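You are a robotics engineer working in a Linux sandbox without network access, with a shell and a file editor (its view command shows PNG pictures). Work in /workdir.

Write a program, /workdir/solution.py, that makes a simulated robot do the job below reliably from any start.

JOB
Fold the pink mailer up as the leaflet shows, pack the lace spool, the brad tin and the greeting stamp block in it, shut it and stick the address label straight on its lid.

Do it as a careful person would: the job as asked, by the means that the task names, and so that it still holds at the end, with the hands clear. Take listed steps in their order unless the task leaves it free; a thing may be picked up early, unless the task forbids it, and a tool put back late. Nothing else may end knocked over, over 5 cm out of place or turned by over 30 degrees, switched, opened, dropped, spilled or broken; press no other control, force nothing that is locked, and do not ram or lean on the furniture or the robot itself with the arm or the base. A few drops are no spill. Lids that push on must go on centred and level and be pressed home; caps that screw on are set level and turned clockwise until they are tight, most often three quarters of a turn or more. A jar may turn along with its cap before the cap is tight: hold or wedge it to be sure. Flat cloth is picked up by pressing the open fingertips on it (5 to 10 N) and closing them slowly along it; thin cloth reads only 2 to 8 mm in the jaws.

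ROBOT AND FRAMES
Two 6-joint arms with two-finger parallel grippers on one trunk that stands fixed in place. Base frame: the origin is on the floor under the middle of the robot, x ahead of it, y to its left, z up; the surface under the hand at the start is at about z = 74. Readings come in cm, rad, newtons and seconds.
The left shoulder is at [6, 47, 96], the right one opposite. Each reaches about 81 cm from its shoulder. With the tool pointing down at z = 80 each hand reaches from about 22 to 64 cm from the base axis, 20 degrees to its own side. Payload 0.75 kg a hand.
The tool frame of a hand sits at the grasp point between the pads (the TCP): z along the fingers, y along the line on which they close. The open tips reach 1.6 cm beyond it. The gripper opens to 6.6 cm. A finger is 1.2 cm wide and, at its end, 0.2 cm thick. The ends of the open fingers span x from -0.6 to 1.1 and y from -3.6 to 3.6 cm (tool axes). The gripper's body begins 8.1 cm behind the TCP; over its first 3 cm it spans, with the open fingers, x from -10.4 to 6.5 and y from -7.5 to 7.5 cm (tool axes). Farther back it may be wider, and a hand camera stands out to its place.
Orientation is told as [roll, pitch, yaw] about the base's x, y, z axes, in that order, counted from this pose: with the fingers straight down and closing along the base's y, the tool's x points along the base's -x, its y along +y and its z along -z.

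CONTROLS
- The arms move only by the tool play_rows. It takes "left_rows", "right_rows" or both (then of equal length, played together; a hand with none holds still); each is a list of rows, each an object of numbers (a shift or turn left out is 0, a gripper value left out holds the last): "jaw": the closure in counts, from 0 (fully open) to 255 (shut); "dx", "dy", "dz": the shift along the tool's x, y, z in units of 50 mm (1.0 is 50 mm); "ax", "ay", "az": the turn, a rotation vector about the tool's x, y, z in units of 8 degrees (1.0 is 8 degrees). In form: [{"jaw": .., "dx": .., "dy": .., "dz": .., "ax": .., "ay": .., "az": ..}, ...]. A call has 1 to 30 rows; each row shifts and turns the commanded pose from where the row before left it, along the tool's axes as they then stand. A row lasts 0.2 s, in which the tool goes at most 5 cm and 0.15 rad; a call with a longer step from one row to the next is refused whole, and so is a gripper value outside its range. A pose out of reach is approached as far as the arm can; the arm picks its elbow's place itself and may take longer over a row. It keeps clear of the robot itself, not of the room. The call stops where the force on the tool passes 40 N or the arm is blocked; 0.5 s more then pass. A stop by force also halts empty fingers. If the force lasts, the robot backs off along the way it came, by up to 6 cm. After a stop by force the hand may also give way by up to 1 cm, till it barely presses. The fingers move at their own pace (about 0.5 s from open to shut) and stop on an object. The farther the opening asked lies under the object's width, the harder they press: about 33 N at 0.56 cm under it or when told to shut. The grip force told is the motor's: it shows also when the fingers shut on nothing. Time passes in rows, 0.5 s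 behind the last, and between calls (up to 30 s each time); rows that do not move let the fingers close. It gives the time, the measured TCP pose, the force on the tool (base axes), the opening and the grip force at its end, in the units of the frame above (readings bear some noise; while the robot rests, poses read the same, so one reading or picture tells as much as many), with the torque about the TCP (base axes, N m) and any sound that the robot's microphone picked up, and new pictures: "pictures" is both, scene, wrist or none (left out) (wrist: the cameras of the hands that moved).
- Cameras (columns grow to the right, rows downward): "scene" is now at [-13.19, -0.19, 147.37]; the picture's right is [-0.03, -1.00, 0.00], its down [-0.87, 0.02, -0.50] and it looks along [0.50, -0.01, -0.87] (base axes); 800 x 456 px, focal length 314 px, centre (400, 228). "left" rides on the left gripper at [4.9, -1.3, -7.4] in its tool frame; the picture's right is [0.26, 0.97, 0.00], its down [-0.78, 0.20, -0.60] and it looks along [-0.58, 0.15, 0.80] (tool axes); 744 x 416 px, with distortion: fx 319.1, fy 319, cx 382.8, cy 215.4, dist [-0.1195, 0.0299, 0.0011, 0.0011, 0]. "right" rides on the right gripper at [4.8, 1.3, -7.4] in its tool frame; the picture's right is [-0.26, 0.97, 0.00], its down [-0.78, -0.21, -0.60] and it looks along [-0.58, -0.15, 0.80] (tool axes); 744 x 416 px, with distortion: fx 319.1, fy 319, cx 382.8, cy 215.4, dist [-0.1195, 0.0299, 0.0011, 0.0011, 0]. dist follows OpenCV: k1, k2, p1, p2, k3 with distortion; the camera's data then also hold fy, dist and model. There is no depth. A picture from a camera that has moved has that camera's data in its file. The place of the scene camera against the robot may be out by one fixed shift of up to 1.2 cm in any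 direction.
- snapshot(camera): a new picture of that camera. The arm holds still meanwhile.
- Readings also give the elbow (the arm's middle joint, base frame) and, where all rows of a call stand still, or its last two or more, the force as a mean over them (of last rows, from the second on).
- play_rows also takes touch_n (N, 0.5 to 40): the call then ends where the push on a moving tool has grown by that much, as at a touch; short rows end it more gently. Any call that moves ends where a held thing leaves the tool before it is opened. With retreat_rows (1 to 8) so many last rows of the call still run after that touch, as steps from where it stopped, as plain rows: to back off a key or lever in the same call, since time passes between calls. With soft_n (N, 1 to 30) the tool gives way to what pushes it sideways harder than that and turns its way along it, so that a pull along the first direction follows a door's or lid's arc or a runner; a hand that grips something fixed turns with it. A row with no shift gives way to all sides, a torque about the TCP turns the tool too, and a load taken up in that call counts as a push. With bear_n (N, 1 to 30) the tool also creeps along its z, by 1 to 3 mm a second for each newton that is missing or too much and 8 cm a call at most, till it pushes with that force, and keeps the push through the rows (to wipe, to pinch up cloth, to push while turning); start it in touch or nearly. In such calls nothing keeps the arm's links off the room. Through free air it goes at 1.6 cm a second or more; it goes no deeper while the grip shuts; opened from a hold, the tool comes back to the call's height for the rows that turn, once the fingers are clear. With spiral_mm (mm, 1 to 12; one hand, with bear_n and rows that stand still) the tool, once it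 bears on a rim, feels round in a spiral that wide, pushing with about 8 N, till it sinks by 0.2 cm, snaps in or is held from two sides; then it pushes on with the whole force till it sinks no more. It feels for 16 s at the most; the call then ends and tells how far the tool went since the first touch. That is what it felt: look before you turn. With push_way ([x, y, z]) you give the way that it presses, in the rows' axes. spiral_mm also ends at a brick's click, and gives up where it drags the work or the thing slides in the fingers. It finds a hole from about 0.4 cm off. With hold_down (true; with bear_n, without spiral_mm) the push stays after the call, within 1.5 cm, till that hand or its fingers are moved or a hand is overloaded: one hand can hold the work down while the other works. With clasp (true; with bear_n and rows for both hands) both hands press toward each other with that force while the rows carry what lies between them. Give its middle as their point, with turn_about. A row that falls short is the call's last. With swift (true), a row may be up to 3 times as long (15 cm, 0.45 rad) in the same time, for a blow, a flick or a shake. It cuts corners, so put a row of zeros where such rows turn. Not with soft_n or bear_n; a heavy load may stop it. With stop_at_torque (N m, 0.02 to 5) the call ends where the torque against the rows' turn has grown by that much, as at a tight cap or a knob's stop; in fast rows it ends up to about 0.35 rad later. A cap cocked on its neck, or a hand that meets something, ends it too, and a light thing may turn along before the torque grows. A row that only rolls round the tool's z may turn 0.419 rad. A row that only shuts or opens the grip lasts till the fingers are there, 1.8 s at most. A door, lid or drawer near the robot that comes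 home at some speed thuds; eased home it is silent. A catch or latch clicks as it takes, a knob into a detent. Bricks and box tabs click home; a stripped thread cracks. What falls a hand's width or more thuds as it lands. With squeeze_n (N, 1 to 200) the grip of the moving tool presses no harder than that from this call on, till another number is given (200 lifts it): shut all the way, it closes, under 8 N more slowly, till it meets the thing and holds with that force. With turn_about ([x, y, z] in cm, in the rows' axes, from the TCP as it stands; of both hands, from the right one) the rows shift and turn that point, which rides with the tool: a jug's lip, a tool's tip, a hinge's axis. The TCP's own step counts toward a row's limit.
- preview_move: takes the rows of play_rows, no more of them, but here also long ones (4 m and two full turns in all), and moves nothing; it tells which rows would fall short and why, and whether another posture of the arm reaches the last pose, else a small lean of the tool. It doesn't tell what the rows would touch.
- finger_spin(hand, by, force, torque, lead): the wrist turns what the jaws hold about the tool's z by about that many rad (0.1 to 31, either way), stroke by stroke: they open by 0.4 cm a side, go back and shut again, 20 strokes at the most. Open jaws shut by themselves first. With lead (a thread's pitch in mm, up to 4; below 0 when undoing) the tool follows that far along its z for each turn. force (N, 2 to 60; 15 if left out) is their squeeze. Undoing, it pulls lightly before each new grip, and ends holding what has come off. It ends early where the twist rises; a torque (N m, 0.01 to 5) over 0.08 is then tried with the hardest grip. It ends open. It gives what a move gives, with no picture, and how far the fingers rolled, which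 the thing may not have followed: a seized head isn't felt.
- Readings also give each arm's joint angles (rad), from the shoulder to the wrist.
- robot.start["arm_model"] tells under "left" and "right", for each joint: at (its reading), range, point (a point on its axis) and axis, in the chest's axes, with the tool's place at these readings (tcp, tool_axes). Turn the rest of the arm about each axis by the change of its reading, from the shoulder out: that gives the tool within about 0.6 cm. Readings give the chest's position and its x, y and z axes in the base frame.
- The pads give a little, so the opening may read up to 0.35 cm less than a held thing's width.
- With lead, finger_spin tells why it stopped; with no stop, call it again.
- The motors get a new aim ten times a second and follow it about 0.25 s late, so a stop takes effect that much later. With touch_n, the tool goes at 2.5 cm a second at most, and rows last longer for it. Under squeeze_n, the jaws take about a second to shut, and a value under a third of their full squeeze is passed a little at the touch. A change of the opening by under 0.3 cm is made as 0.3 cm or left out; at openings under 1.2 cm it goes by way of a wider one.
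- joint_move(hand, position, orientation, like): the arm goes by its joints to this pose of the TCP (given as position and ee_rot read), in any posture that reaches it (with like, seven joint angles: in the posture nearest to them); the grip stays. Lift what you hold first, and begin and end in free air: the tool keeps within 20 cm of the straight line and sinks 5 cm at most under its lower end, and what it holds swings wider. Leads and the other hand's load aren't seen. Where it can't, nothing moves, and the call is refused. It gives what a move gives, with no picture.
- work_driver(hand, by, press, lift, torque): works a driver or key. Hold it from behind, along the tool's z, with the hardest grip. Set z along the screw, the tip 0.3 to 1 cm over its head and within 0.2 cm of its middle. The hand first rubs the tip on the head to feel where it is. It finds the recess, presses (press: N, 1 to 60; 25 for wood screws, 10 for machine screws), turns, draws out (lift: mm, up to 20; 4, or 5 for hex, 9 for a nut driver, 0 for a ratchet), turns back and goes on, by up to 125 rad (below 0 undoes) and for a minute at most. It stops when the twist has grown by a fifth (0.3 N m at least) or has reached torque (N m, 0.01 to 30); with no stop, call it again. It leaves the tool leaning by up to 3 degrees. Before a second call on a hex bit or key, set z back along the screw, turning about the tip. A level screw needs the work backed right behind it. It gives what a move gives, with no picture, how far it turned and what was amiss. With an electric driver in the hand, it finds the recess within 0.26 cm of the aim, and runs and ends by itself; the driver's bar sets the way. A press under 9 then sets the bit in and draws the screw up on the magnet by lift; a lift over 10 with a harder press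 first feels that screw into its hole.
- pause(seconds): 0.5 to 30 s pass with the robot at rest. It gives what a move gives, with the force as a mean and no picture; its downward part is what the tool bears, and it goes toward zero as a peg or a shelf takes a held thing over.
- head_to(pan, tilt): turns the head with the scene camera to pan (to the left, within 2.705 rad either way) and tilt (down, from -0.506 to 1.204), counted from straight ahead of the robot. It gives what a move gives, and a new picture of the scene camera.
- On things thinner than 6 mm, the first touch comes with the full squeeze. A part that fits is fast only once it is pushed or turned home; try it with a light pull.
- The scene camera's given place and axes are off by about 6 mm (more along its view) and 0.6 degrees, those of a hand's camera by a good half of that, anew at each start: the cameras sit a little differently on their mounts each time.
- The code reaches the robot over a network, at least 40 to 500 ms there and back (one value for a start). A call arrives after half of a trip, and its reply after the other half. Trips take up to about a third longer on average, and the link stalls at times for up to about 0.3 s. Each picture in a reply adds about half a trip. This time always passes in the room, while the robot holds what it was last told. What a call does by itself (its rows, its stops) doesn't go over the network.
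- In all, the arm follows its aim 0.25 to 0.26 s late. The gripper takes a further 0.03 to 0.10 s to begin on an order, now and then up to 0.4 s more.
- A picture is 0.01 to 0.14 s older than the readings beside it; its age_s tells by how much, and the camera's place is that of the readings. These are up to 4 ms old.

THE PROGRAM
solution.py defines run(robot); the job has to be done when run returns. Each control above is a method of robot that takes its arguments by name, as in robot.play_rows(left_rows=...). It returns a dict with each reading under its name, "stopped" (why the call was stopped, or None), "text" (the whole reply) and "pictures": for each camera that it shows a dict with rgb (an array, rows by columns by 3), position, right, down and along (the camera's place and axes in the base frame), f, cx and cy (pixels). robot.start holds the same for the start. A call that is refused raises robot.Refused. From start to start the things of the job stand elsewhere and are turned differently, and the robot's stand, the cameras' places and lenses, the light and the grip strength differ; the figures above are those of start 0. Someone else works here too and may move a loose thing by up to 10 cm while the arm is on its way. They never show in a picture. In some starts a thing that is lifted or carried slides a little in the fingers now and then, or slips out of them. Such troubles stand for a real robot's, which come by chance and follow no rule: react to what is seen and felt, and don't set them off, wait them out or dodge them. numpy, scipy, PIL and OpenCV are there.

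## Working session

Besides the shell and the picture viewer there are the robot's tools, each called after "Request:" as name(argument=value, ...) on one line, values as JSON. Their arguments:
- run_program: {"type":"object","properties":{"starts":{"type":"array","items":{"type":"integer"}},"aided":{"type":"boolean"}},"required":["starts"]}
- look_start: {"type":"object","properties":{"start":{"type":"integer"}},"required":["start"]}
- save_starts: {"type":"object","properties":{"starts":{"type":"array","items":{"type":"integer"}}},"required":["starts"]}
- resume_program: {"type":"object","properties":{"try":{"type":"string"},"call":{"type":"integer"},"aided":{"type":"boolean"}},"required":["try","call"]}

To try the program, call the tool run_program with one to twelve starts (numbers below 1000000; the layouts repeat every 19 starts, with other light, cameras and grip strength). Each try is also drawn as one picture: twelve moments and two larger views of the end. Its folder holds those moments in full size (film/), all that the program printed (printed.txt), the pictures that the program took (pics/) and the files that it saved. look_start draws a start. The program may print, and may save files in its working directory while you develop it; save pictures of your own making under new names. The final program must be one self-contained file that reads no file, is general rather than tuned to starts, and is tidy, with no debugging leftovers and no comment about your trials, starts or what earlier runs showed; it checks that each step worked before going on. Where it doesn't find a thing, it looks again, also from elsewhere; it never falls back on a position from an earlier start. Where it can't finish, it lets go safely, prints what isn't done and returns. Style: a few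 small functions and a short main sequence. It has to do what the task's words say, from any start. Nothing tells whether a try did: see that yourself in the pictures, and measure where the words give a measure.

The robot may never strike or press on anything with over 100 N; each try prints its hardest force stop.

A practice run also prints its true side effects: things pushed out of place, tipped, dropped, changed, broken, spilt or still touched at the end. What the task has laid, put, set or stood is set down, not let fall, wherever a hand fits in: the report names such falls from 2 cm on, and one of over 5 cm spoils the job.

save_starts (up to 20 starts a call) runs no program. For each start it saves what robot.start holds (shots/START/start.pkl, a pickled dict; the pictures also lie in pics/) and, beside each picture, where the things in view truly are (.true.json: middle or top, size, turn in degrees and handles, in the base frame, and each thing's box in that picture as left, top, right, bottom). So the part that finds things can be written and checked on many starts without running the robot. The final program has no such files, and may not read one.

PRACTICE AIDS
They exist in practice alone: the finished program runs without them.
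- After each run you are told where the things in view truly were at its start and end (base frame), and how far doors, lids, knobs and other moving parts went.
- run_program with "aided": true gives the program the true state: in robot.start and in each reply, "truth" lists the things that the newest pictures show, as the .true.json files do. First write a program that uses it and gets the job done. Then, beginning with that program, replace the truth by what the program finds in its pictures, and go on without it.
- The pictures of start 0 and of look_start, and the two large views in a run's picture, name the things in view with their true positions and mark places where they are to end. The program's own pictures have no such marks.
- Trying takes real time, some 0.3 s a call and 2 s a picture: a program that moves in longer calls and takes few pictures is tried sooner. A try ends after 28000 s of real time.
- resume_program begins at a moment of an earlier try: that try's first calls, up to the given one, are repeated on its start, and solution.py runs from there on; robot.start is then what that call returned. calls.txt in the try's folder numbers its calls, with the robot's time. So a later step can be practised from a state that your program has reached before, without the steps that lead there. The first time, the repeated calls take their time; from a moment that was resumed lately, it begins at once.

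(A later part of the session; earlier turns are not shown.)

```bash
cd /workdir && cat src/c_mailer.py src/d_sight.py
```

```text
# ---------------------------------------------------------------- the mailer

CARD = .3
HALF_WIDTH, HALF_DEPTH, WALL = 9.33, 5.65, 6.33
EAR_X, EAR, SIDE_END, TOP_END, INNER_END = 9.0, 5.26, 15.65, 16.3, 22.45
LID_Y, TUCK_Y, WING_X = 11.94, 22.94, 8.22

Panel = namedtuple('Panel', 'parent pivot axis outline')


def blank_panels():
    """The blank lying flat, x to the right and y toward the lid. Angles count toward the shut box."""
    def mirrored(half):
        return half + [(-x, y) for x, y in reversed(half)]

    def both_ends(half):
        return half + [(x, -y) for x, y in reversed(half)]

    panels = {
        'base': Panel(None, (0, 0), (1, 0), mirrored([(HALF_WIDTH, -HALF_DEPTH), (HALF_WIDTH, HALF_DEPTH)])),
        'front wall': Panel('base', (0, -HALF_DEPTH), (-1, 0), mirrored([(EAR_X, -11.98), (EAR_X, -HALF_DEPTH)])),
        'back wall': Panel('base', (0, HALF_DEPTH), (1, 0), mirrored([(EAR_X, HALF_DEPTH), (EAR_X, LID_Y)])),
        'lid': Panel('back wall', (0, LID_Y), (1, 0), mirrored([(WING_X, LID_Y), (WING_X, TUCK_Y)])),
        'tuck flap': Panel('lid', (0, TUCK_Y), (1, 0),
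                           mirrored([(7.75, TUCK_Y), (7.75, 26.6), (7.2, 28), (5.75, 28.57)]))}
    ear = [(EAR_X, 5.9), (EAR_X + EAR, 5.9), (EAR_X + EAR, 10.17), (11.63, 11.66), (EAR_X, 11.66)]
    wing = [(WING_X, 12.2), (10.58, 13.04), (12.51, 15.09), (13.6, 16.9), (13.6, 20.37), (WING_X, 22.25)]
    for hand, s in SIGN.items():
        for name, parent, x, outline in (
                ('front ear', 'front wall', EAR_X, [(x, -y) for x, y in reversed(ear)]),
                ('back ear', 'back wall', EAR_X, ear),
                ('outer wall', 'base', HALF_WIDTH, both_ends([(HALF_WIDTH, -5.65), (SIDE_END, -5.65)])),
                ('wall top', hand + ' outer wall', SIDE_END, both_ends([(SIDE_END, -5.4), (TOP_END, -5.4)])),
                ('inner wall', hand + ' wall top', TOP_END, both_ends([(TOP_END, -5.4), (INNER_END, -5.11)])),
                ('lid wing', 'lid', WING_X, wing)):
            panels[f'{hand} {name}'] = Panel(parent, (s * x, 0), (0, -s), [(s * u, y) for u, y in outline][::s])
    return panels


PANELS = blank_panels()


def along_outline(outline, step=.5):
    """Evenly spread points on a closed outline, each with a neighbour a little farther on."""
    pairs = []
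    for a, b in zip(np.array(outline, float), np.roll(outline, -1, 0)):
        n = max(1, int(np.linalg.norm(b - a) / step))
        pairs += [(a + (b - a) * t, a + (b - a) * (t + .1 / n)) for t in (np.arange(n) + .5) / n]
    return np.array(pairs)


CORNERS = {name: np.array(panel.outline, float) for name, panel in PANELS.items()}
RIMS = {name: along_outline(panel.outline) for name, panel in PANELS.items()}


class Mailer:
    """Where the mailer lies and how far each crease is folded (degrees)."""

    def __init__(self, x, y, yaw):
        self.place = vec(x, y, yaw)
        self.angles = {name: 0. for name in PANELS if name != 'base'}

    def frame(self, hand='right'):
        """The floor of the box on the table, with x toward the side of that hand."""
        return Frame([*self.place[:2], TABLE], rot_z(np.radians(self.place[2])) * [SIGN[hand], 1, 1])

    def panel(self, name, hand='right', angles=None):
        """The frame that carries a panel's flat coordinates (z = 0 in the middle of the card) to where it is."""
        angles = {**self.angles, **(angles or {})}
        origin, axes = np.zeros(3), np.eye(3)
        while name != 'base':
            pivot = vec(*PANELS[name].pivot, 0)
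            fold = turn(vec(*PANELS[name].axis, 0) * np.radians(angles[name]))
            origin, axes, name = pivot + fold @ (origin - pivot), fold @ axes, PANELS[name].parent
        floor = self.frame()
        return Frame(floor.point(origin + [0, 0, CARD / 2]), floor.axes @ axes * [SIGN[hand], 1, 1])

    def faces(self, shapes, eye):
        """Flat points of each panel, carried onto its face that is turned to an eye."""
        frames = {name: self.panel(name) for name in shapes}
        return [frame.point((0, 0, np.copysign(CARD / 2, frame.local(eye)[2]))) + shapes[name] @ frame.axes[:, :2].T
                for name, frame in frames.items()]

    def changed(self, names, change):
        """A copy with a change added to the place and to the named angles."""
        box = Mailer(*self.place + change[:3])
        box.angles = {**self.angles, **{name: self.angles[name] + by for name, by in zip(names, change[3:])}}
        return box


# ---------------------------------------------------------------- seeing the mailer

class View:
    """A picture from a hand, freed of distortion, with what each pixel says for or against the mailer."""

    def __init__(self, picture, arm, other):
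        K = np.array([[picture['f'], 0, picture['cx']], [0, picture['fy'], picture['cy']], [0, 0, 1]])
        height, width, _ = picture['rgb'].shape
        self.K = K + [[0, 0, 52], [0, 0, 32], [0, 0, 0]]
        maps = cv2.initUndistortRectifyMap(K, np.array(picture['dist'], float), None, self.K, (width + 104, height + 64), cv2.CV_32FC1)
        self.rgb = cv2.remap(picture['rgb'], *maps, cv2.INTER_LINEAR).astype(np.float32)
        self.arm, self.q, (p, R) = arm, arm.q, arm.pose
        self.mount = Frame(R.T @ (picture['position'] - p), R.T @ np.column_stack([picture[k] for k in ('right', 'down', 'along')]))
        self.locate()
        robot = self.cover(arm.body()[:2] + other.body(), convex=True) | (self.rgb.max(2) == 0)
        self.clear = cv2.dilate(robot, np.ones((13, 13))) == 0
        smooth = cv2.GaussianBlur(self.rgb, (0, 0), .8)
        self.pink, bright = smooth @ np.float32([1, -2, 1]) / (smooth.sum(2) + 30), smooth.max(2) > 75
        self.pink -= min(.05, np.percentile(self.pink[bright], 25))
        self.votes = np.clip((self.pink - .06) / .035, -1, 1) * (self.clear & (bright | (self.pink > .25)))
        slope = squared_slope(self.rgb, 1.3) * self.clear
        self.lines = slope / (abs(slope) + .025 ** 2)

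    def locate(self):
        """Works out where the camera was, by the arm's calibration."""
        (p, R), error = self.arm.true_pose(self.q), self.arm.mount
        self.camera = Frame(p + R @ (self.mount.origin + error[:3]), R @ turn(error[3:]) @ self.mount.axes)

    def pixels(self, points):
        seen = self.camera.local(points)
        return seen[..., :2] / np.maximum(seen[..., 2:], .3) * self.K.diagonal()[:2] + self.K[:2, 2]

    def cover(self, shapes, convex=False):
        """The pixels that some polygons, or the hulls of some sets of points, take up."""
        mask = np.zeros(self.rgb.shape[:2], np.uint8)
        for shape in shapes:
            if convex:
                shape = shape[self.camera.local(shape)[:, 2] > .3]
            if len(shape):
                corners = np.int32(16 * np.clip(self.pixels(shape), -2e4, 2e4))
                cv2.fillPoly(mask, [cv2.convexHull(corners) if convex else corners], 1, shift=4)
        return mask

    def silhouette(self, box):
        return self.cover(box.faces(CORNERS, self.camera.origin))

    def rim(self, box):
        return self.pixels(np.vstack(box.faces(RIMS, self.camera.origin)))

    def outline_match(self, box, name):
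        """How many points of a panel's outline lie on a line of the picture that runs their way."""
        rim = self.pixels(box.faces({name: RIMS[name]}, self.camera.origin)[0])
        lines = sample(self.lines.real, rim[:, 0]) + 1j * sample(self.lines.imag, rim[:, 0])
        return -(lines * np.exp(-2j * np.angle((rim[:, 1] - rim[:, 0]) @ [1, 1j]))).real.sum()

    def edges(self, box, reach):
        """Pairs points of the mailer's expected silhouette with colour edges within some pixels of them."""
        rim, mask = self.rim(box), self.silhouette(box)
        points, normals = rim[:, 0], (rim[:, 1] - rim[:, 0]) @ [[0, 1], [-1, 0]]
        normals /= np.linalg.norm(normals, axis=1, keepdims=True) + 1e-9
        normals *= np.where(sample(mask, points + 3 * normals) > .5, -1, 1)[:, None]
        steps = np.arange(-reach - 5, reach + 6)
        lines = points[:, None] + steps[:, None] * normals[:, None]
        pink, votes, inside = (sample(image, lines) for image in (self.pink, self.votes, mask))
        before, after = inside[:, reach + 2] > .5, inside[:, reach + 8:reach + 11].max(1) < .5
        outer = before & after & (abs(votes[:, [reach + 1, reach + 10]]).min(1) > .1)
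        drop = pink[:, 4:-6] - pink[:, 6:-4]
        merit = np.minimum(drop, .05) * (votes[:, 1:-9] > .3) * (votes[:, 10:] < -.3) + .01 * drop
        best = np.clip((merit * np.exp(-.5 * (steps[5:-5] / reach) ** 2)).argmax(1), 1, 2 * reach - 1)
        rows = np.flatnonzero(outer & (merit[np.arange(len(best)), best] > .012))
        near = np.clip(best[rows, None] + np.arange(-2, 3), 0, 2 * reach)
        weights = np.maximum(drop[rows[:, None], near], 0) ** 2
        offsets = (weights * near).sum(1) / weights.sum(1) - reach
        return Edges(rows, points[rows] + offsets[:, None] * normals[rows], normals[rows], outer.sum())

    def misses(self, box, edges):
        return ((self.rim(box)[edges.rows, 0] - edges.pixels) * edges.normals).sum(1)


Edges = namedtuple('Edges', 'rows pixels normals expected')


def sample(image, pixels):
    return map_coordinates(image, [pixels[..., 1], pixels[..., 0]], order=1, output=np.float32)


def squared_slope(rgb, blur):
    """The slope of a picture's brightness as complex numbers, squared so that both signs of a line count alike."""
    light = cv2.GaussianBlur(np.log(rgb + 10), (0, 0), blur)
    return ((np.gradient(light, axis=1) + 1j * np.gradient(light, axis=0)) ** 2).mean(2)


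def agreement(views, box):
    """The share of the mailer's silhouette, where that can be seen, that lies on colour edges."""
    edges = [view.edges(box, 4) for view in views]
    hits = sum((abs(view.misses(box, found)) < 2.5).sum() for view, found in zip(views, edges))
    return hits / max(40, sum(found.expected for found in edges))


def search_mailer(views, box, span, spins):
    """Tries the mailer, folded as it is, at all places and turns about its last one; gives the best of them."""
    grid = np.mgrid[-span:span + 1, -span:span + 1, :1].reshape(3, -1).T
    inner = {name: .85 * rim[::4, 0] + .15 * rim[:, 0].mean(0) for name, rim in RIMS.items()}
    trials = []
    for spin in spins:
        points = np.vstack(box.changed((), vec(0, 0, spin)).faces(inner, views[0].camera.origin)) + grid[:, None]
        votes = sum(sample(view.votes, view.pixels(points)) for view in views)
        score = np.minimum(votes, 3 * votes).sum(1)
        trials.append((score.max(), *grid[score.argmax(), :2], spin))
    return box.changed((), vec(*max(trials)[1:]))


def fit_mailer(views, box, spreads):
    """Fits the mailer's place and angles to the views: first by area, then by edges. Spreads tell how unsure the angles are."""
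    names = list(spreads)
    scale = vec(1.5, 1.5, 5, *spreads.values())
    axes, unknown = np.eye(len(scale)), np.flatnonzero(scale > 5)

    def merit(x, *outlined):
        trial = box.changed(names, x * scale)
        area = sum(view.votes[view.silhouette(trial) > 0].sum() for view in views)
        return area + 30 * sum(view.outline_match(trial, name) for view in views for name in outlined) - 60 * x @ x

    def settle(start, reach):
        edges = [view.edges(box.changed(names, start * scale), reach) for view in views]

        def misses(x):
            trial = box.changed(names, x * scale)
            pixels = [view.misses(trial, found) / max(1, reach / 4) for view, found in zip(views, edges)]
            return np.concatenate(pixels + [x[:3], ((x - start) * scale)[3:] / 2])
        return least_squares(misses, start, loss='cauchy', f_scale=1.2, max_nfev=5).x
    x = np.zeros(len(scale))
    for steps in (np.linspace(-2, 2, 9), (-.5, -.25, 0, .25, .5)):
        for i in 0, 1, 2, *unknown:
            x = max((x + step * axes[i] for step in steps), key=merit)
    x = settle(settle(x, 12), 8)
    for i in unknown:
        x = max((x + (step - x[i]) * axes[i] for step in np.arange(-3, 3, 1.5 / scale[i])), key=lambda x: merit(x, names[i - 3]))
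    return box.changed(names, settle(settle(x, 5), 4) * scale)


def calibrate(arms, views, blank):
    """Finds how the joints and cameras of both arms are off, and where the blank lies, from many views of it."""
    scale = np.concatenate([[3, 3, 10], *[np.repeat([.04, .007, .3, .007, .25], [6, 6, 3, 3, 3])] * 2])

    def apply(x):
        for arm, values in zip(arms, (x * scale)[3:].reshape(2, -1)):
            arm.offset, arm.flex, arm.mount, arm.shift = np.split(values, [6, 12, 18])
        for view in views:
            view.locate()
        return blank.changed((), x * scale)

    def misses(x, edges, reach):
        rim = np.vstack(apply(x).faces(RIMS, views[0].camera.origin))[:, 0]
        return np.concatenate([((view.pixels(rim[found.rows]) - found.pixels) * found.normals).sum(1) * 2 / reach
                               for view, found in zip(views, edges)] + [x])
    edges = [view.edges(fit_mailer([view], search_mailer([view], blank, 7, range(-9, 10, 3)), {}), 8) for view in views]
    x = np.zeros(len(scale))
    for reach in (16, 8, 4, 4):
        x = least_squares(misses, x, args=(edges, reach), loss='soft_l1', f_scale=.7, max_nfev=8).x
        edges = [view.edges(apply(x), reach) for view in views]
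    return apply(x)
```

```bash
cd /workdir && cat src/d_things.py src/e_fold.py
```

```text
# ---------------------------------------------------------------- seeing the small things

def ring(radius, n=12):
    return radius * np.exp(2j * np.pi * np.arange(n) / n)


def patch(width, *rows):
    return (np.linspace(-width / 2, width / 2, 15)[:, None] + 1j * vec(*rows)).ravel()


def oblong(width, depth):
    return np.array([complex(x * width, y * depth) / 2 for x, y in ((1, -1), (1, 1), (-1, 1), (-1, -1))])


Look = namedtuple('Look', 'bottom height outline yaws ink plain contrast')
LOOKS = {'lace spool': Look(74.5, 1.7, ring(2.1, 40), [0], ring(.25), ring(1.2), (.45, 9)),
         'brad tin': Look(74.5, 1.7, ring(1.95, 40), [0], ring(.25), ring(1.45), (-.03, .3)),
         'stamp block': Look(74.5, 1.7, oblong(4.4, 2.4), range(0, 180, 6), patch(3.2, -.2, 0, .2), patch(3.6, -.9, .9), (.2, 9)),
         'label': Look(82, 0, oblong(6, 8.5), range(0, 360, 4), patch(3.8, -2.9, -2.2), patch(3.8, -1.3, 2.6), (.12, 9))}


def spot(view, name, ground, span):
    """Looks for the top of a thing within span cm of the origin of a frame that it lies in. Gives (x, y, yaw) there, or None."""
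    look, half = LOOKS[name], span + 6.5
    x, y = np.mgrid[-half:half:.1, -half:half:.1]
    pixels = np.float32(view.pixels(ground.point(np.dstack([x, y, 0 * x + look.height]))))
    light = cv2.GaussianBlur(np.log(cv2.remap(view.rgb, pixels, None, cv2.INTER_LINEAR) + 10), (0, 0), 1)
    slope = ((np.gradient(light, axis=0) + 1j * np.gradient(light, axis=1)) ** 2).mean(2) * (sample(view.clear, pixels) > .5)
    light = light.mean(2)
    rim, onward = (along_outline(np.column_stack([look.outline.real, look.outline.imag]), .35) @ [1, 1j]).T
    normals = -np.exp(-2j * np.angle(onward - rim))

    def best(centre, reach, step, yaws, softness):
        edges = slope / (abs(slope) + softness ** 2)
        places = centre + np.mgrid[-reach:reach:step, -reach:reach:step].reshape(2, -1).T @ [1, 1j]
        trials = []
        for yaw in yaws:
            spin = np.exp(1j * np.radians(yaw))

            def under(image, points):
                at = (places[:, None] + points * spin + half * (1 + 1j)) * 10 + .5 + .5j
                return image[at.real.astype(int), at.imag.astype(int)]
            contrast = under(light, look.plain).mean(1) - under(light, look.ink).mean(1)
            score = (under(edges, rim) @ normals / spin ** 2).real / len(rim) - 3 * abs(contrast - np.clip(contrast, *look.contrast))
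            trials.append((score.max(), places[score.argmax()], yaw))
        return max(trials, key=lambda trial: trial[0])
    _, centre, yaw = best(0, span, .2, look.yaws, .04)
    _, centre, yaw = best(centre, .3, .04, yaw + np.arange(-4, 4.1, .5) * (len(look.yaws) > 1), .12)
    return vec(centre.real, centre.imag, yaw) if best(centre, .05, .05, [yaw], .03)[0] > .68 else None


# ---------------------------------------------------------------- folding

def slide(job, goal):
    """Slides the blank over the table to goal (x, y, yaw) under the fingertips of both hands."""
    start, flat = job.box.place, job.box.angles['right back ear'] + job.box.angles['left back ear'] < 10

    def at(hand, place, z=.3, force=0):
        aim = easy_aim(hand, Mailer(*place).frame(hand).point((11.5, 9, z) if flat else (13, 4, z)))
        return pushing(hand, aim, vec(0, 0, -force))
    for hand in HANDS:
        job.travel(hand, at(hand, start, 5))
    job.watch(HANDS)
    job.rig.both({hand: [at(hand, start), at(hand, start, force=8)] for hand in HANDS}, step=.5)
    job.rig.both({hand: [at(hand, start + (goal - start) * t, force=9) for t in np.linspace(.2, 1, 5)] for hand in HANDS}, step=1)
    for _ in range(3):
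        lag = {hand: (at(hand, goal).p - arm.true_pose()[0])[:2] for hand, arm in job.rig.arms.items()}
        if max(np.hypot(*v) for v in lag.values()) < .4:
            break
        job.rig.both({hand: [shifted(arm.aim, *lag[hand].clip(-2, 2))] for hand, arm in job.rig.arms.items()}, step=.7)
    here = {hand: Aim(*arm.true_pose(), 0) for hand, arm in job.rig.arms.items()}
    job.rig.both({hand: [aim, shifted(aim, z=2.5)] for hand, aim in here.items()})
    job.box.place = (start + 3 * goal) / 4


def pin(job, hand, u=7., y=2.8, lean=35, force=(0, 0, -16)):
    """Pins the blank to the table with the fingertips."""
    side = job.box.frame(hand)
    over, touch = (side.aim(tip, down(x=-lean, y=max(0, 2 * y)), (-1, 0, 0), 0) for tip in ((u, max(y, -2.5), 2.5), (u, y, .4)))
    job.approach(hand, over)
    job.rig.move(hand, touch, pushing(hand, touch, side.axes @ force), step=.7)
    return touch


def unpin(job, hand):
    """Takes the load off the fingertips where they stand and lifts them."""
    here = Aim(*job.rig.arms[hand].true_pose(), job.rig.arms[hand].aim.gap)
    job.rig.move(hand, here, shifted(here, z=1), shifted(here, *vec(0, 0, 1) - 5 * here.R[:, 2]), step=1)


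def drawn_back(aim, distance):
    return shifted(aim, *-distance * aim.R[:, 2])


def let_go(job, hand, gap=None, rise=3.):
    """Opens the fingers, if asked, and draws them back along their length."""
    if gap is not None:
        job.rig.grip(hand, gap)
    job.rig.move(hand, drawn_back(job.rig.arms[hand].aim, rise))


def hook(job, hand, pivot, out, camera, tilt=(0, 0), gap=OPEN):
    """Gives aims for the outer fingertip of a hand, by its distance from a crease and its height."""
    side, out = job.box.frame(hand), vec(*out, 0)

    def at(distance, z, lean=5):
        return side.aim(vec(*pivot, z) + distance * out, down(*(tilt - lean * out[:2])), camera, gap, finger=out)
    return at, side.axes @ -out


def pry(job, hand, crease, length, angle=55, force=7, pinned=None):
    """Lifts the edge of a flat panel with the friction of a fingertip, far enough for it to stay off the table."""
    at, inward = hook(job, hand, *crease)
    arm = job.rig.arms[hand]

    def astray(aim):
        p, R = arm.true_pose()
        tip = vec(.25, -np.sign(aim.R[:, 1] @ inward) * OPEN / 2, 1.6)
        return p + R @ tip - aim.p - aim.R @ tip
    job.travel(hand, at(length + 1, 2))
    job.rig.move(hand, at(length + 1, -.5), step=.7)
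    table = astray(at(length + 1, 0))[2]
    job.rig.move(hand, at(length + 1, table - .2), pushing(hand, at(length - .4, table - .2), 6 * inward), step=.4)
    edge = astray(at(length, 0))
    arc = [pushing(hand, shifted(at(length * cos(a), length * sin(a)), *edge),
                   force * vec(*inward[:2] * cos(a), -sin(a)) + .3 * force * vec(*inward[:2] * sin(a), cos(a)) * min(1, a / 15))
           for a in range(0, angle + 1, 3)]
    if pinned:
        job.rig.both({hand: arc[:1], OTHER[hand]: [pushing(OTHER[hand], pinned, vec(0, 0, -20) - .5 * force * inward)]}, step=.5)
    job.rig.move(hand, *arc, step=.6)
    paths = {hand: [at(length + 1.5, length * sin(angle))]}
    if pinned:
        job.rig.both({**paths, OTHER[hand]: [pushing(OTHER[hand], pinned, vec(0, 0, -16))]})
    else:
        job.rig.move(hand, *paths[hand])


def fold_flat(job, hand, crease, length, angle, force, last=170, dwell=3, roll=.2):
    """Goes under an edge that stands at some angle and folds the panel right over; it springs back to about upright."""
    at, inward = hook(job, hand, *crease)
    radius = .72 * length

    def behind(a):
        if a < 90:
            return at(length * cos(a), max(.7, length * sin(a) + radius - length))
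        return at(radius * cos(a), .4 + (radius - .4) * sin(a), 5 + roll * (a - 90))

    def against(a):
        return pushing(hand, behind(a), force * vec(*inward[:2] * sin(a), cos(a)))
    job.travel(hand, shifted(behind(angle), *-inward))
    job.rig.move(hand, behind(angle), *map(against, np.linspace(angle + 10, last - 20, 10)), step=.8)
    job.rig.move(hand, against(last - 10), against(last), step=.15)
    job.rig.wait(dwell)
    job.rig.move(hand, *map(behind, range(last - 15, 89, -15)), at(1.5, radius), at(2.5, length + 2))


def sweep_front_ear(job, hand, last=120, dwell=3):
    """Sweeps a front ear round its upright crease, far enough for it to spring back to nearly square."""
    side = job.box.frame(hand)

    def at(angle, z=3.8, radius=3.7):
        return side.aim((EAR_X - .8 + radius * cos(angle), radius * sin(angle) - HALF_DEPTH, z), down(x=-20), (0, -1, 0), 0)

    def against(angle):
        return pushing(hand, at(angle), side.axes @ vec(-3.5 * sin(angle), 3.5 * cos(angle), 0))
    first = job.box.angles[hand + ' front ear'] - 50
    job.travel(hand, at(first))
    job.rig.move(hand, *map(against, np.linspace(first + 25, last, 14)), step=.8)
    job.rig.wait(dwell)
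    job.rig.move(hand, *map(at, np.linspace(last - 20, 50, 4)), at(50, z=8))


def ear_grip(job, hand, wall, slant, gap=0):
    """The aim for fingers that hold a back ear at some slant, with the back wall at an angle."""
    ear = job.box.panel(hand + ' back ear', hand, {'back wall': wall, hand + ' back ear': 90})
    return ear.aim((EAR_X + 3.2, 9.2, 0), (-cos(slant), -sin(slant), 0), (-sin(slant), cos(slant), 0), gap)


def swing_back_wall(job, hand, slant, first, last, lift=0, bear=0):
    """Turns the back wall by its ear from one angle to another, with forces along the way and downward."""
    def aim(a):
        force = job.box.frame().axes @ vec(0, -lift * sin(a + 42), lift * cos(a + 42) - bear)
        return pushing(hand, ear_grip(job, hand, a, slant), force)
    job.rig.move(hand, *map(aim, np.linspace(first, last, 10)), step=.8)


def crease_back_wall(job, hand):
    """Lifts the back wall by its ear as far as the hand can follow, and eases it back."""
    first = job.box.angles['back wall']
    job.travel(hand, ear_grip(job, hand, first, 20, 3.5))
    job.rig.grip(hand, 0)
    swing_back_wall(job, hand, 20, first, 63, lift=4)
    job.rig.wait(5)
    swing_back_wall(job, hand, 20, 58, 30)
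    let_go(job, hand, 2.5, rise=5)


def raise_back_wall(job, hand):
    """Brings the creased back wall upright and goes on holding it by its ear, pressed onto the table."""
    first, other = job.box.angles['back wall'], OTHER[hand]
    job.travel(hand, drawn_back(ear_grip(job, hand, first, 52, 3), 5))
    job.rig.move(hand, ear_grip(job, hand, first, 52, 3))
    require(job.rig.grip(hand, 0) > .1, 'the fingers missed the ear')
    swing_back_wall(job, hand, 52, first, 55, bear=5)
    unpin(job, other)
    job.park(other)
    swing_back_wall(job, hand, 52, 55, 78, bear=12)
    swing_back_wall(job, hand, 52, 79, 87, bear=4)


def turned(aim, point, axis, degrees):
    spin = turn(axis * np.radians(degrees))
    return Aim(point + spin @ (aim.p - point), spin @ aim.R, aim.gap)


def trim_back_wall(job, hand):
    """Holds the back wall just short of upright, where the sides clear both the lid and the ears."""
    for _ in range(5):
        job.look()
        miss, floor = 88 - job.box.angles['back wall'], job.box.frame()
        if abs(miss) < 1:
            return
        job.rig.move(hand, turned(job.rig.arms[hand].aim, floor.point((0, HALF_DEPTH, 0)), floor.axes[:, 0], miss), step=.3)
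    raise Failed('the back wall does not stay upright')


def tipped(job, hand, aim, angle):
    """An aim of the hand that holds the box, with the box tipped over its edge on that hand's side."""
    side = job.box.frame(hand)
    return turned(aim, side.point((HALF_WIDTH, 0, 0)), SIGN[hand] * side.axes[:, 1], angle)


def square_front_wall(job, hand):
    """Pushes the front wall in till its ears rest on the floor."""
    side = job.box.frame(hand)
    behind, against = (side.aim((3.5, y, 5), down(x=-20, y=15), (-1, -.3, 0), 0) for y in (-8.5, -6.15))
    job.travel(hand, behind)
    job.rig.move(hand, pushing(hand, against, side.axes @ vec(0, 3, 0)), behind, step=.5)


def raise_side(job, hand):
    """Gets a finger behind the edge of a side, which the other hand lifts by tipping the box, and bends the side up."""
    side, holder = job.box.frame(hand), OTHER[hand]
    level = job.rig.arms[holder].aim

    def at(angle, tip, out=0., z=0.):
        edge = vec(2 * HALF_WIDTH * cos(tip) - HALF_WIDTH + SIDE * cos(angle), -1.5,
                   2 * HALF_WIDTH * sin(tip) + SIDE * sin(angle))
        return side.aim(edge + (out, 0, z - 2.5), down(x=-22), (1, 0, 0), 0)
    job.travel(hand, at(15, 15, 1.8, 5))
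    job.rig.move(holder, *(tipped(job, holder, level, tip) for tip in (5, 10, 16)), step=.6)
    job.rig.move(hand, at(15, 15, 1.3, -2))
    job.rig.move(hand, at(25, 15, .1), at(35, 15), at(42, 15), step=.6)
    tips = np.linspace(14, 0, 10)
    job.rig.play({hand: [at(52 - 2 / 3 * tip, tip) for tip in tips],
                  holder: [tipped(job, holder, level, 1.07 * tip) for tip in tips]})
    job.rig.move(hand, *(at(angle, 0) for angle in range(55, 96, 5)), step=1)
    job.rig.move(hand, *(at(angle, 0) for angle in range(85, 40, -10)), at(45, 0, 2))


def roll_side(job, hand):
    """Pushes a side upright, rolls its inner half over the ears and pinches that in till the tabs are in their slots."""
    side = job.box.frame(hand)

    def at(u, z, gap, lean=4, force=(0, 0, 0)):
        aim = side.aim((u, -.5, z), down(x=-lean, y=10), (0, 1, 0), gap, finger=(-1, 0, 0))
        return pushing(hand, aim, side.axes @ force)

    def rising(a, out=0.):
        return at(HALF_WIDTH + SIDE * cos(a) + .9 + out, SIDE * sin(a) - 2.8, np.interp(a, (45, 80), (0, OPEN)), force=(-2, 0, 0))

    def rolling(a):
        radius = np.interp(a, (0, 85, 160), (3.9, 3.4, 5.5))
        u, z = 9 - radius * sin(a) + .45 * min(0, cos(a)), 6.4 + radius * cos(a)
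        gap = min(np.interp(a, (110, 135), (11.3, 9.6)) - u, OPEN)
        return at(u, z, gap, np.interp(a, (120, 160), (4, 0)), vec(-cos(min(a, 90)), 0, -1.1 * sin(min(a, 90))) * 19 / radius)
    first = job.box.angles[hand + ' outer wall'] - 5
    job.travel(hand, rising(first, 1.5))
    job.rig.move(hand, *map(rising, np.linspace(first + 6, 90, 7)), step=1)
    job.rig.move(hand, *map(rolling, range(5, 96, 10)), step=.8)
    job.rig.move(hand, *map(rolling, range(100, 161, 5)), step=.5)
    clicks = job.rig.clicks
    for _ in range(4):
        job.rig.move(hand, at(8.3, 1.2, 1.4, lean=0), at(8.9, 1.2, 0, lean=0), step=.2)
        job.rig.move(hand, at(8.9, 1.4, 0, 0, (0, 0, -26)), step=.3)
        if job.rig.clicks > clicks:
            job.rig.move(hand, at(8.9, 1.4, 0, 0), step=.5)
        job.rig.grip(hand, 2)
        job.rig.move(hand, at(8, 1.4, 2, lean=0), step=.5)
        if job.rig.clicks > clicks:
            break
    top = side.aim((8.8, -1.5, 6.7), down(y=5), (0, 1, 0), 0)
    job.rig.move(hand, at(7.5, 8, 3, lean=0), shifted(top, z=1.3))
    job.rig.move(hand, top, pushing(hand, top, vec(0, 0, -14)), top, shifted(top, z=2), step=.4)
    return job.rig.clicks > clicks


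def side_grip(box, hand, gap=0):
    return box.frame(hand).aim((EAR_X, -2.6, 3), down(), (0, 1, 0), gap)


def hold_side(job, hand):
    """Takes the box by a finished side."""
    job.approach(hand, side_grip(job.box, hand, 3))
    job.rig.grip(hand, 0)
    job.rig.move(hand, pushing(hand, side_grip(job.box, hand), vec(0, 0, -4)), step=.3)


def draw_box(job, hand):
    """Draws the box, by the side that a hand holds, to its working place."""
    job.rig.move(hand, side_grip(job.box, hand), side_grip(Mailer(*job.place), hand), step=.8)
    job.box.place = job.place.copy()
    job.rig.move(hand, pushing(hand, side_grip(job.box, hand), vec(0, 0, -4)), step=.3)


SIDE = INNER_END + .25 - HALF_WIDTH
FRONT_EDGE = (-3.5, -HALF_DEPTH), (0, -1), (1, 0, 0)
FRONT_CREASE = (3.5, -HALF_DEPTH), (0, -1), (-1, 0, 0), (-35, 0)
EAR_EDGE = (EAR_X, 7.6), (1, 0), (0, -1, 0), (0, 5)
EAR_CREASE = (EAR_X, 8), (1, 0), (0, -1, 0), (-25, 0), 0
```

```bash
cd /workdir && cat src/e_pack.py src/e_shut.py src/e_tag.py src/f_job.py
```

```text
# ---------------------------------------------------------------- packing

Item = namedtuple('Item', 'size berth lean')
ITEMS = {'stamp block': Item((4.4, 2.4, 1.7), (0, -2.1), 5),
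         'brad tin': Item((4, 4, 1.7), (3.5, 1.4), 19),
         'lace spool': Item((4.2, 4.2, 1.7), (-3.5, 1.4), 19)}
LABEL_SIZE = 6, 8.5
GRIP_HEIGHT = .45


def clearance(aim, blocks):
    """The distance between a hand and the nearest of some blocks (frame, middle, size)."""
    points = aim.p + np.vstack(hand_parts(aim.gap)) @ aim.R.T
    beyond = [abs(frame.local(points) - middle) - np.divide(size, 2) for frame, middle, size in blocks]
    return min((np.linalg.norm(np.maximum(b, 0), axis=1) + np.minimum(b.max(1), 0)).min() for b in beyond)


def obstacles(job, but):
    """The robot's deck, the open box, the feeder with its label, and the things to be packed."""
    floor, feeder = job.box.frame(), level(job.things['label'])
    return [(BASE, (-2, 0, 78), (40, 200, 10.6)), (floor, (0, 0, 3.3), (19, 11.6, 6.6)), (floor, (0, 6, 15), (28, 2, 17)),
            (feeder, (0, 4.05, -4), (12, 11.8, 8)), (feeder, (0, 0, 0), (*LABEL_SIZE, .4)),
            *((level(job.things[name]), (0, 0, .85), ITEMS[name].size) for name in ITEMS if name != but and name in job.things)]


def item_grip(place, name, gap=0):
    return level(place).aim((0, 0, GRIP_HEIGHT), down(y=ITEMS[name].lean), (0, 1, 0), gap)


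def best_grip(job, hand, name, like=None):
    """The way to take a thing that leaves the hand most room."""
    *place, yaw = job.things[name]
    width, depth, _ = ITEMS[name].size
    aims = [item_grip((*place, yaw + spin), name, width + 2) for spin in range(0, 360, 15 if depth == width else 180)]
    blocks, arm = obstacles(job, name), job.rig.arms[hand]
    aims = [aim for aim in aims if arm.joints(aim) is not None and arm.joints(shifted(aim, z=11)) is not None]
    require(aims, f'the {name} is out of reach')
    if like:
        return max(aims, key=lambda aim: np.trace(aim.R.T @ like.R))
    return max(aims, key=lambda aim: min(clearance(aim, blocks), 1.5) - .1 * abs(arm.joints(aim)[5]))


def holds(job, hand, name):
    return abs(job.rig.arms[hand].gap - ITEMS[name].size[0] + .1) < .6


def pick(job, hand, name):
    """Looks at a thing once more from just above, takes it by its sides and lifts it."""
    aim = best_grip(job, hand, name)
    job.travel(hand, shifted(aim, z=7)._replace(gap=OPEN))
    if job.glance(hand, name, job.things[name], 2):
        aim = best_grip(job, hand, name, aim)
    job.rig.move(hand, shifted(aim, z=3), free=True)
    require(job.rig.move(hand, aim, step=.5, touch_n=25), f'the fingers do not get round the {name}')
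    job.rig.grip(hand, 0, squeeze=15)
    require(holds(job, hand, name), f'the fingers missed the {name}')
    job.rig.move(hand, shifted(aim._replace(gap=0), z=11))


def stow(job, hand, name):
    """Sets the thing in the hand down on its place in the box."""
    floor, width, berth = job.box.frame(), ITEMS[name].size[0], ITEMS[name].berth

    def at(x, y, z, gap=0):
        return item_grip((*floor.point((x, y, z)), job.box.place[2]), name, gap)
    gate = SIGN[hand] * 17, -2, 11
    job.travel(hand, at(*gate))
    require(holds(job, hand, name), f'the {name} has slipped from the fingers')
    job.watch()
    job.rig.move(hand, at(*berth, 9), at(*berth, 1.2))
    job.rig.move(hand, at(*berth, .1), step=.3)
    held = holds(job, hand, name)
    job.rig.grip(hand, width + 1)
    job.rig.move(hand, at(*berth, 9, width + 1), at(*gate, width + 1))
    require(held, f'the {name} has slipped from the fingers')
    job.things[name] = vec(*floor.point((*berth, CARD)), job.box.place[2])


# ---------------------------------------------------------------- shutting

def twist_tuck(job, hand):
    """Pinches the tuck flap from the side and twists it over."""
    def at(angle, gap=0, u=5.6):
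        return job.box.panel('tuck flap', hand, {'tuck flap': angle}).aim((u, TUCK_Y + 3, 0), (-1, 0, 0), (0, 1, 0), gap)
    first = job.box.angles['tuck flap']
    job.travel(hand, at(first, 4, 13))
    job.rig.move(hand, at(first, 4))
    job.rig.grip(hand, 0)
    job.rig.move(hand, *map(at, np.linspace(first, 110, 12)))
    job.rig.wait(3)
    job.rig.move(hand, *map(at, range(100, 54, -15)))
    let_go(job, hand, 3, rise=9)


def pinch_wing(job, hand):
    """Rolls a wing of the upright lid over with the front finger and pinches it flat; it springs back to just over square."""
    side, lid, name = job.box.frame(hand), job.box.panel('lid', hand), hand + ' lid wing'
    first = job.box.angles[name]

    def at(angle, push=0., out=0.):
        flap = job.box.panel(name, hand, {name: angle})
        tip = flap.point((WING_X + 4.1, 16.6, -.2 - out))
        gap = np.clip(lid.local(tip)[2] + max(0, 120 - angle) / 10, 0, OPEN)
        toward = flap.axes[:, 2] - lid.axes[:, 2] * min(0, cos(angle))
        return pushing(hand, side.aim(side.local(tip), down(x=-58), (1, 0, 0), gap, finger=(0, -1, 0)), push * toward)
    job.travel(hand, at(first, out=1.8))
    job.rig.move(hand, *(at(angle, 5) for angle in np.linspace(first + 10, 165, 16)), step=.6)
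    job.rig.move(hand, at(180)._replace(gap=0))
    job.rig.wait(10)
    job.rig.move(hand, *map(at, range(165, 89, -15)), at(90, out=1.5))


def hold_front(job, hand):
    """Takes the box by its front wall and presses it on the table."""
    def at(gap):
        return job.box.frame(hand).aim((3.9, -HALF_DEPTH, 4.5), down(x=-40), (1, 0, 0), gap)
    job.approach(hand, at(3))
    job.rig.grip(hand, 0)
    job.rig.move(hand, pushing(hand, at(0), vec(0, 0, -12)), step=.3)


def close_lid(job, hand):
    """Takes the corner between lid and tuck flap between the fingers, guides the flap in and presses the lid home."""
    side = job.box.frame(hand)

    def astride(lid, tuck, force=0.):
        lean, reach = max(0, lid - 34), np.interp(lid, (0, 34, 66), (4.3, 5, 4))
        front, back = 180 - tuck - lid + lean, lid - lean
        gap = min(OPEN, reach * (sin(front) + max(0, cos(front)) * np.tan(np.radians(back))) + .3 + max(0, 108 - tuck) / 9)
        flap = job.box.panel('tuck flap', hand, {'lid': lid, 'tuck flap': tuck})
        aim = side.aim(side.local(flap.point((1, TUCK_Y + reach, -.15))), down(x=lid / 6 - 20, y=lean), (1, 0, 0), gap, (0, -1, 0))
        return pushing(hand, aim, side.axes @ vec(0, lid / 250 * force, -force))

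    def on_lid(angle, force):
        tip = side.local(job.box.panel('lid', hand, {'lid': angle}).point((1, TUCK_Y - 3.5, -.15)))
        return pushing(hand, side.aim(tip, down(x=-10, y=90 - angle), (1, 0, 0), OPEN, (0, 1, 0)), vec(0, 0, -force))
    start, first = min(job.box.angles['lid'], 56), job.box.angles['tuck flap']
    job.approach(hand, shifted(astride(start, first), z=1.5))
    job.rig.move(hand, *(astride(start, tuck, (tuck - first) / 8) for tuck in np.linspace(first, 117, 9)), step=.6)
    job.rig.move(hand, *(astride(lid, 121, 10) for lid in np.arange(start + 3, 67, 3)), step=.5)
    job.rig.move(hand, *(on_lid(angle, 7) for angle in range(70, 91, 4)), on_lid(90, 18), step=.4)
    job.rig.wait(5)
    job.rig.move(hand, on_lid(90, 0), shifted(on_lid(90, 0), z=4), step=.5)


# ---------------------------------------------------------------- the label

BITE, PITCH, LID_TOP = 1.3, 42, 6.45


def label_grip(frame, camera, gap=0, y=0, z=0):
    """The aim for fingers that hold the near end of a label by its faces."""
    return frame.aim((0, y + BITE - LABEL_SIZE[1] / 2, z), (0, cos(PITCH), -sin(PITCH)), (camera, 0, 0), gap)


def label_place(box):
    """Where the leaflet shows the label on the lid."""
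    return level((*box.frame().point((2, 0, LID_TOP)), box.place[2]))


def take_label(job, hand):
    """Pinches the end that overhangs the feeder and peels the label off. Tells on which side the hand's camera is."""
    def at(*arguments, **options):
        return label_grip(level(job.things['label']), *arguments, **options)
    arm = job.rig.arms[hand]
    cameras = [side for side in (1, -1) if all(arm.joints(at(side, z=z)) is not None for z in (0, 8))]
    require(cameras, 'the label is out of reach')
    camera = min(cameras, key=lambda side: abs(arm.joints(at(side))[5] + 1))
    job.travel(hand, drawn_back(at(camera, 3, z=.2), 3.5))
    job.rig.move(hand, at(camera, 3, z=.2), step=.6)
    job.rig.move(hand, *(at(camera, 3 - 3 * t, z=.2 + .6 * t) for t in np.linspace(.2, 1, 5)))
    job.rig.grip(hand, 0)
    job.rig.move(hand, at(camera, y=-1, z=2.5), at(camera, y=-1, z=8), step=.5)
    return camera


def presser(job, x, y, z=0):
    return label_place(job.box).aim((x, y, z), down(x=-25, y=-10), (1, 0, 0), 0)


def press_label(job, hand, x, y):
    touch = presser(job, x, y)
    job.rig.move(hand, shifted(touch, z=1.5), touch, pushing(hand, touch, vec(0, 0, -7)), step=.6)


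def see_label(job, hand, frame):
    """Where the label lies in a frame over the box (x, y, yaw), as a hand sees it from above."""
    for lean in (-8, -20), (-15, -5):
        job.travel(hand, viewpoint(level((*frame.origin, job.box.place[2])), lean, (1, 0, 0), 14))
        seen = spot(job.view(hand), 'label', frame, 2.5)
        if seen is not None:
            return vec(*seen[:2], wrap(seen[2], 360))
    raise Failed('the label is not where it should be')


def lay_label(job, hand, camera):
    """Sets the far end of the label on the lid, lowers the rest, and lets go while the other hand holds it down."""
    other, free, hang = OTHER[hand], LABEL_SIZE[1] - BITE, PITCH + 3
    lid = label_place(job.box)

    def at(angle, z=0., back=0., gap=0):
        radius = np.interp(angle, (8, hang), (free - .3, free))
        return label_grip(lid, camera, gap, free - radius * cos(angle) - back, radius * sin(angle) + z)
    job.travel(hand, at(hang, z=2))
    job.watch()
    middle = lid.point(vec(0, 1 - cos(hang), sin(hang)) * LABEL_SIZE[1] / 2 + (0, 0, 2))
    x, y, yaw = see_label(job, other, Frame(middle, lid.axes @ turn((-np.radians(hang), 0, 0))))
    job.note(vec(x, y, yaw))
    axes = lid.axes @ rot_z(-np.radians(yaw))
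    lid = Frame(lid.origin - axes @ vec(x, 0, 0), axes)
    job.travel(other, presser(job, 7, 3, 6))
    job.rig.move(hand, at(hang, z=2), *map(at, np.linspace(hang, 8, 10)), step=.5)
    press_label(job, other, 0, 2.8)
    job.rig.grip(hand, 1)
    job.holding.clear()
    job.rig.move(hand, at(8, .5, 3, 1), step=.5)
    job.rig.move(hand, at(8, 8, 3, 1))
    unpin(job, other)


def rub_label(job, hand):
    """Presses the label on all over."""
    for x, y in ((0, .5), (0, -2.7), (2, -3.2), (-2, -3.2), (-2, 0), (2, 0), (2, 3.2), (-2, 3.2)):
        press_label(job, hand, x, y)
        job.rig.move(hand, presser(job, x, y), presser(job, x, y, 1.5), step=.8)


# ---------------------------------------------------------------- keeping track

class Job:
    """The robot and what it knows of the things on the table."""

    def __init__(self, robot):
        self.rig, self.place, self.things = Rig(robot), vec(37.1, -6, -90), {}
        self.box, self.unsure = Mailer(*self.place), {}
        self.height, self.retries = 11, 0
        self.parked, self.holding, self.moved_last = set(), {}, 'left'

    def travel(self, hand, aim):
        self.parked.discard(hand)
        self.moved_last = hand
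        self.rig.travel(hand, aim, self.height)

    def approach(self, hand, aim):
        """Goes to an aim at the mailer; if nothing holds that, it makes sure on the way that it has not been moved."""
        if OTHER[hand] in self.parked:
            self.travel(hand, raised(hand, aim, self.height))
            self.watch()
        self.travel(hand, aim)

    def lookout(self, hand, y=0, z=19):
        gap = 0 if hand in self.holding else OPEN
        self.travel(hand, Mailer(*self.place).frame(hand).aim((22, y, z), down(x=-20), (1, 0, 0), gap))
        self.parked.add(hand)

    def park(self, *hands):
        """Takes hands aside, to where their cameras have the mailer in view."""
        for hand in hands:
            if hand not in self.parked:
                self.lookout(hand)

    def release(self, hand, rise=6):
        """Opens the fingers a little where they are, draws them back and parks the hand."""
        arm = self.rig.arms[hand]
        self.holding.pop(hand, None)
        if hand not in self.parked:
            self.rig.move(hand, Aim(*arm.true_pose(), arm.aim.gap), step=.5)
            self.rig.grip(hand, min(OPEN, arm.gap + (1 if arm.gap > 1 else 2.5)))
            self.rig.move(hand, raised(hand, drawn_back(arm.aim, rise), 0))
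            self.park(hand)

    def withdraw(self):
        """Takes away the hands that hold nothing, the working one first."""
        for hand in self.moved_last, OTHER[self.moved_last]:
            if hand not in self.holding:
                self.release(hand)

    def view(self, hand):
        picture = self.rig.robot.snapshot(camera=hand)['pictures'][hand]
        return View(picture, self.rig.arms[hand], self.rig.arms[OTHER[hand]])

    def expect(self, angle, spread, *names):
        """Notes the angle that some creases should have by the next look, and how unsure that is."""
        for name in names:
            self.box.angles[name], self.unsure[name] = angle, spread

    @contextmanager
    def folding(self, name, angle, spread):
        """Frames work on a crease: however that ends, the next look measures the crease anew."""
        try:
            yield
        finally:
            self.expect(angle, spread, name)

    def look(self, hands=None):
        """Finds the mailer's place and angles anew, with the cameras of the parked hands. Gives the angles."""
        spreads = {name: spread for name, spread in self.unsure.items() if spread}
        for elsewhere in (None, (-6, 25), (5, 25)):
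            for hand in sorted(self.parked) if elsewhere else ():
                self.lookout(hand, *elsewhere)
            views = [self.view(hand) for hand in hands or sorted(self.parked)]
            box = fit_mailer(views, self.box, spreads)
            if agreement(views, box) < .7:
                afar = fit_mailer(views, search_mailer(views, box, 12, range(-32, 33, 8)), spreads)
                box = max(box, afar, key=lambda box: agreement(views, box))
            if agreement(views, box) > .5:
                self.box, self.unsure = box, dict.fromkeys(spreads, 3)
                return box.angles
        raise Failed('the mailer does not look as it should')

    def watch(self, hands=None):
        """Makes sure that the mailer is still where it was."""
        known = self.box
        self.look(hands)
        require((abs(self.box.place - known.place) < (.8, .8, 4)).all(), 'the mailer has been moved')
        self.box = known

    def in_place(self, leeway=1.):
        return (abs(self.box.place - self.place) < leeway * vec(.9, 1, 3.5)).all()

    def glance(self, hand, name, near, span):
        """Tells whether a hand sees a thing within span cm of a place, and notes where."""
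        seen = spot(self.view(hand), name, level((*near[:3], 0)), span)
        if seen is not None:
            self.things[name] = vec(*near[:2] + seen[:2], near[2], seen[2])
        return seen is not None

    def note(self, *what):
        pass


def find(job, name):
    """Looks for a thing where it was last seen, and then from place to place over the left of the table."""
    places = [(x, y) for y in (29, 39, 18) for x in (41, 31, 50)]
    if name in job.things:
        places.insert(0, job.things[name][:2])
    elif 'label' in job.things:
        places.insert(0, level(job.things['label']).point((0, -9, 0))[:2])
    for x, y in places:
        job.travel('left', viewpoint(level((x, y, TABLE, 0)), (0, 0), (0, 1, 0), 25))
        if job.glance('left', name, vec(x, y, LOOKS[name].bottom), 13):
            return
    raise Failed(f'the {name} is nowhere to be seen')
```

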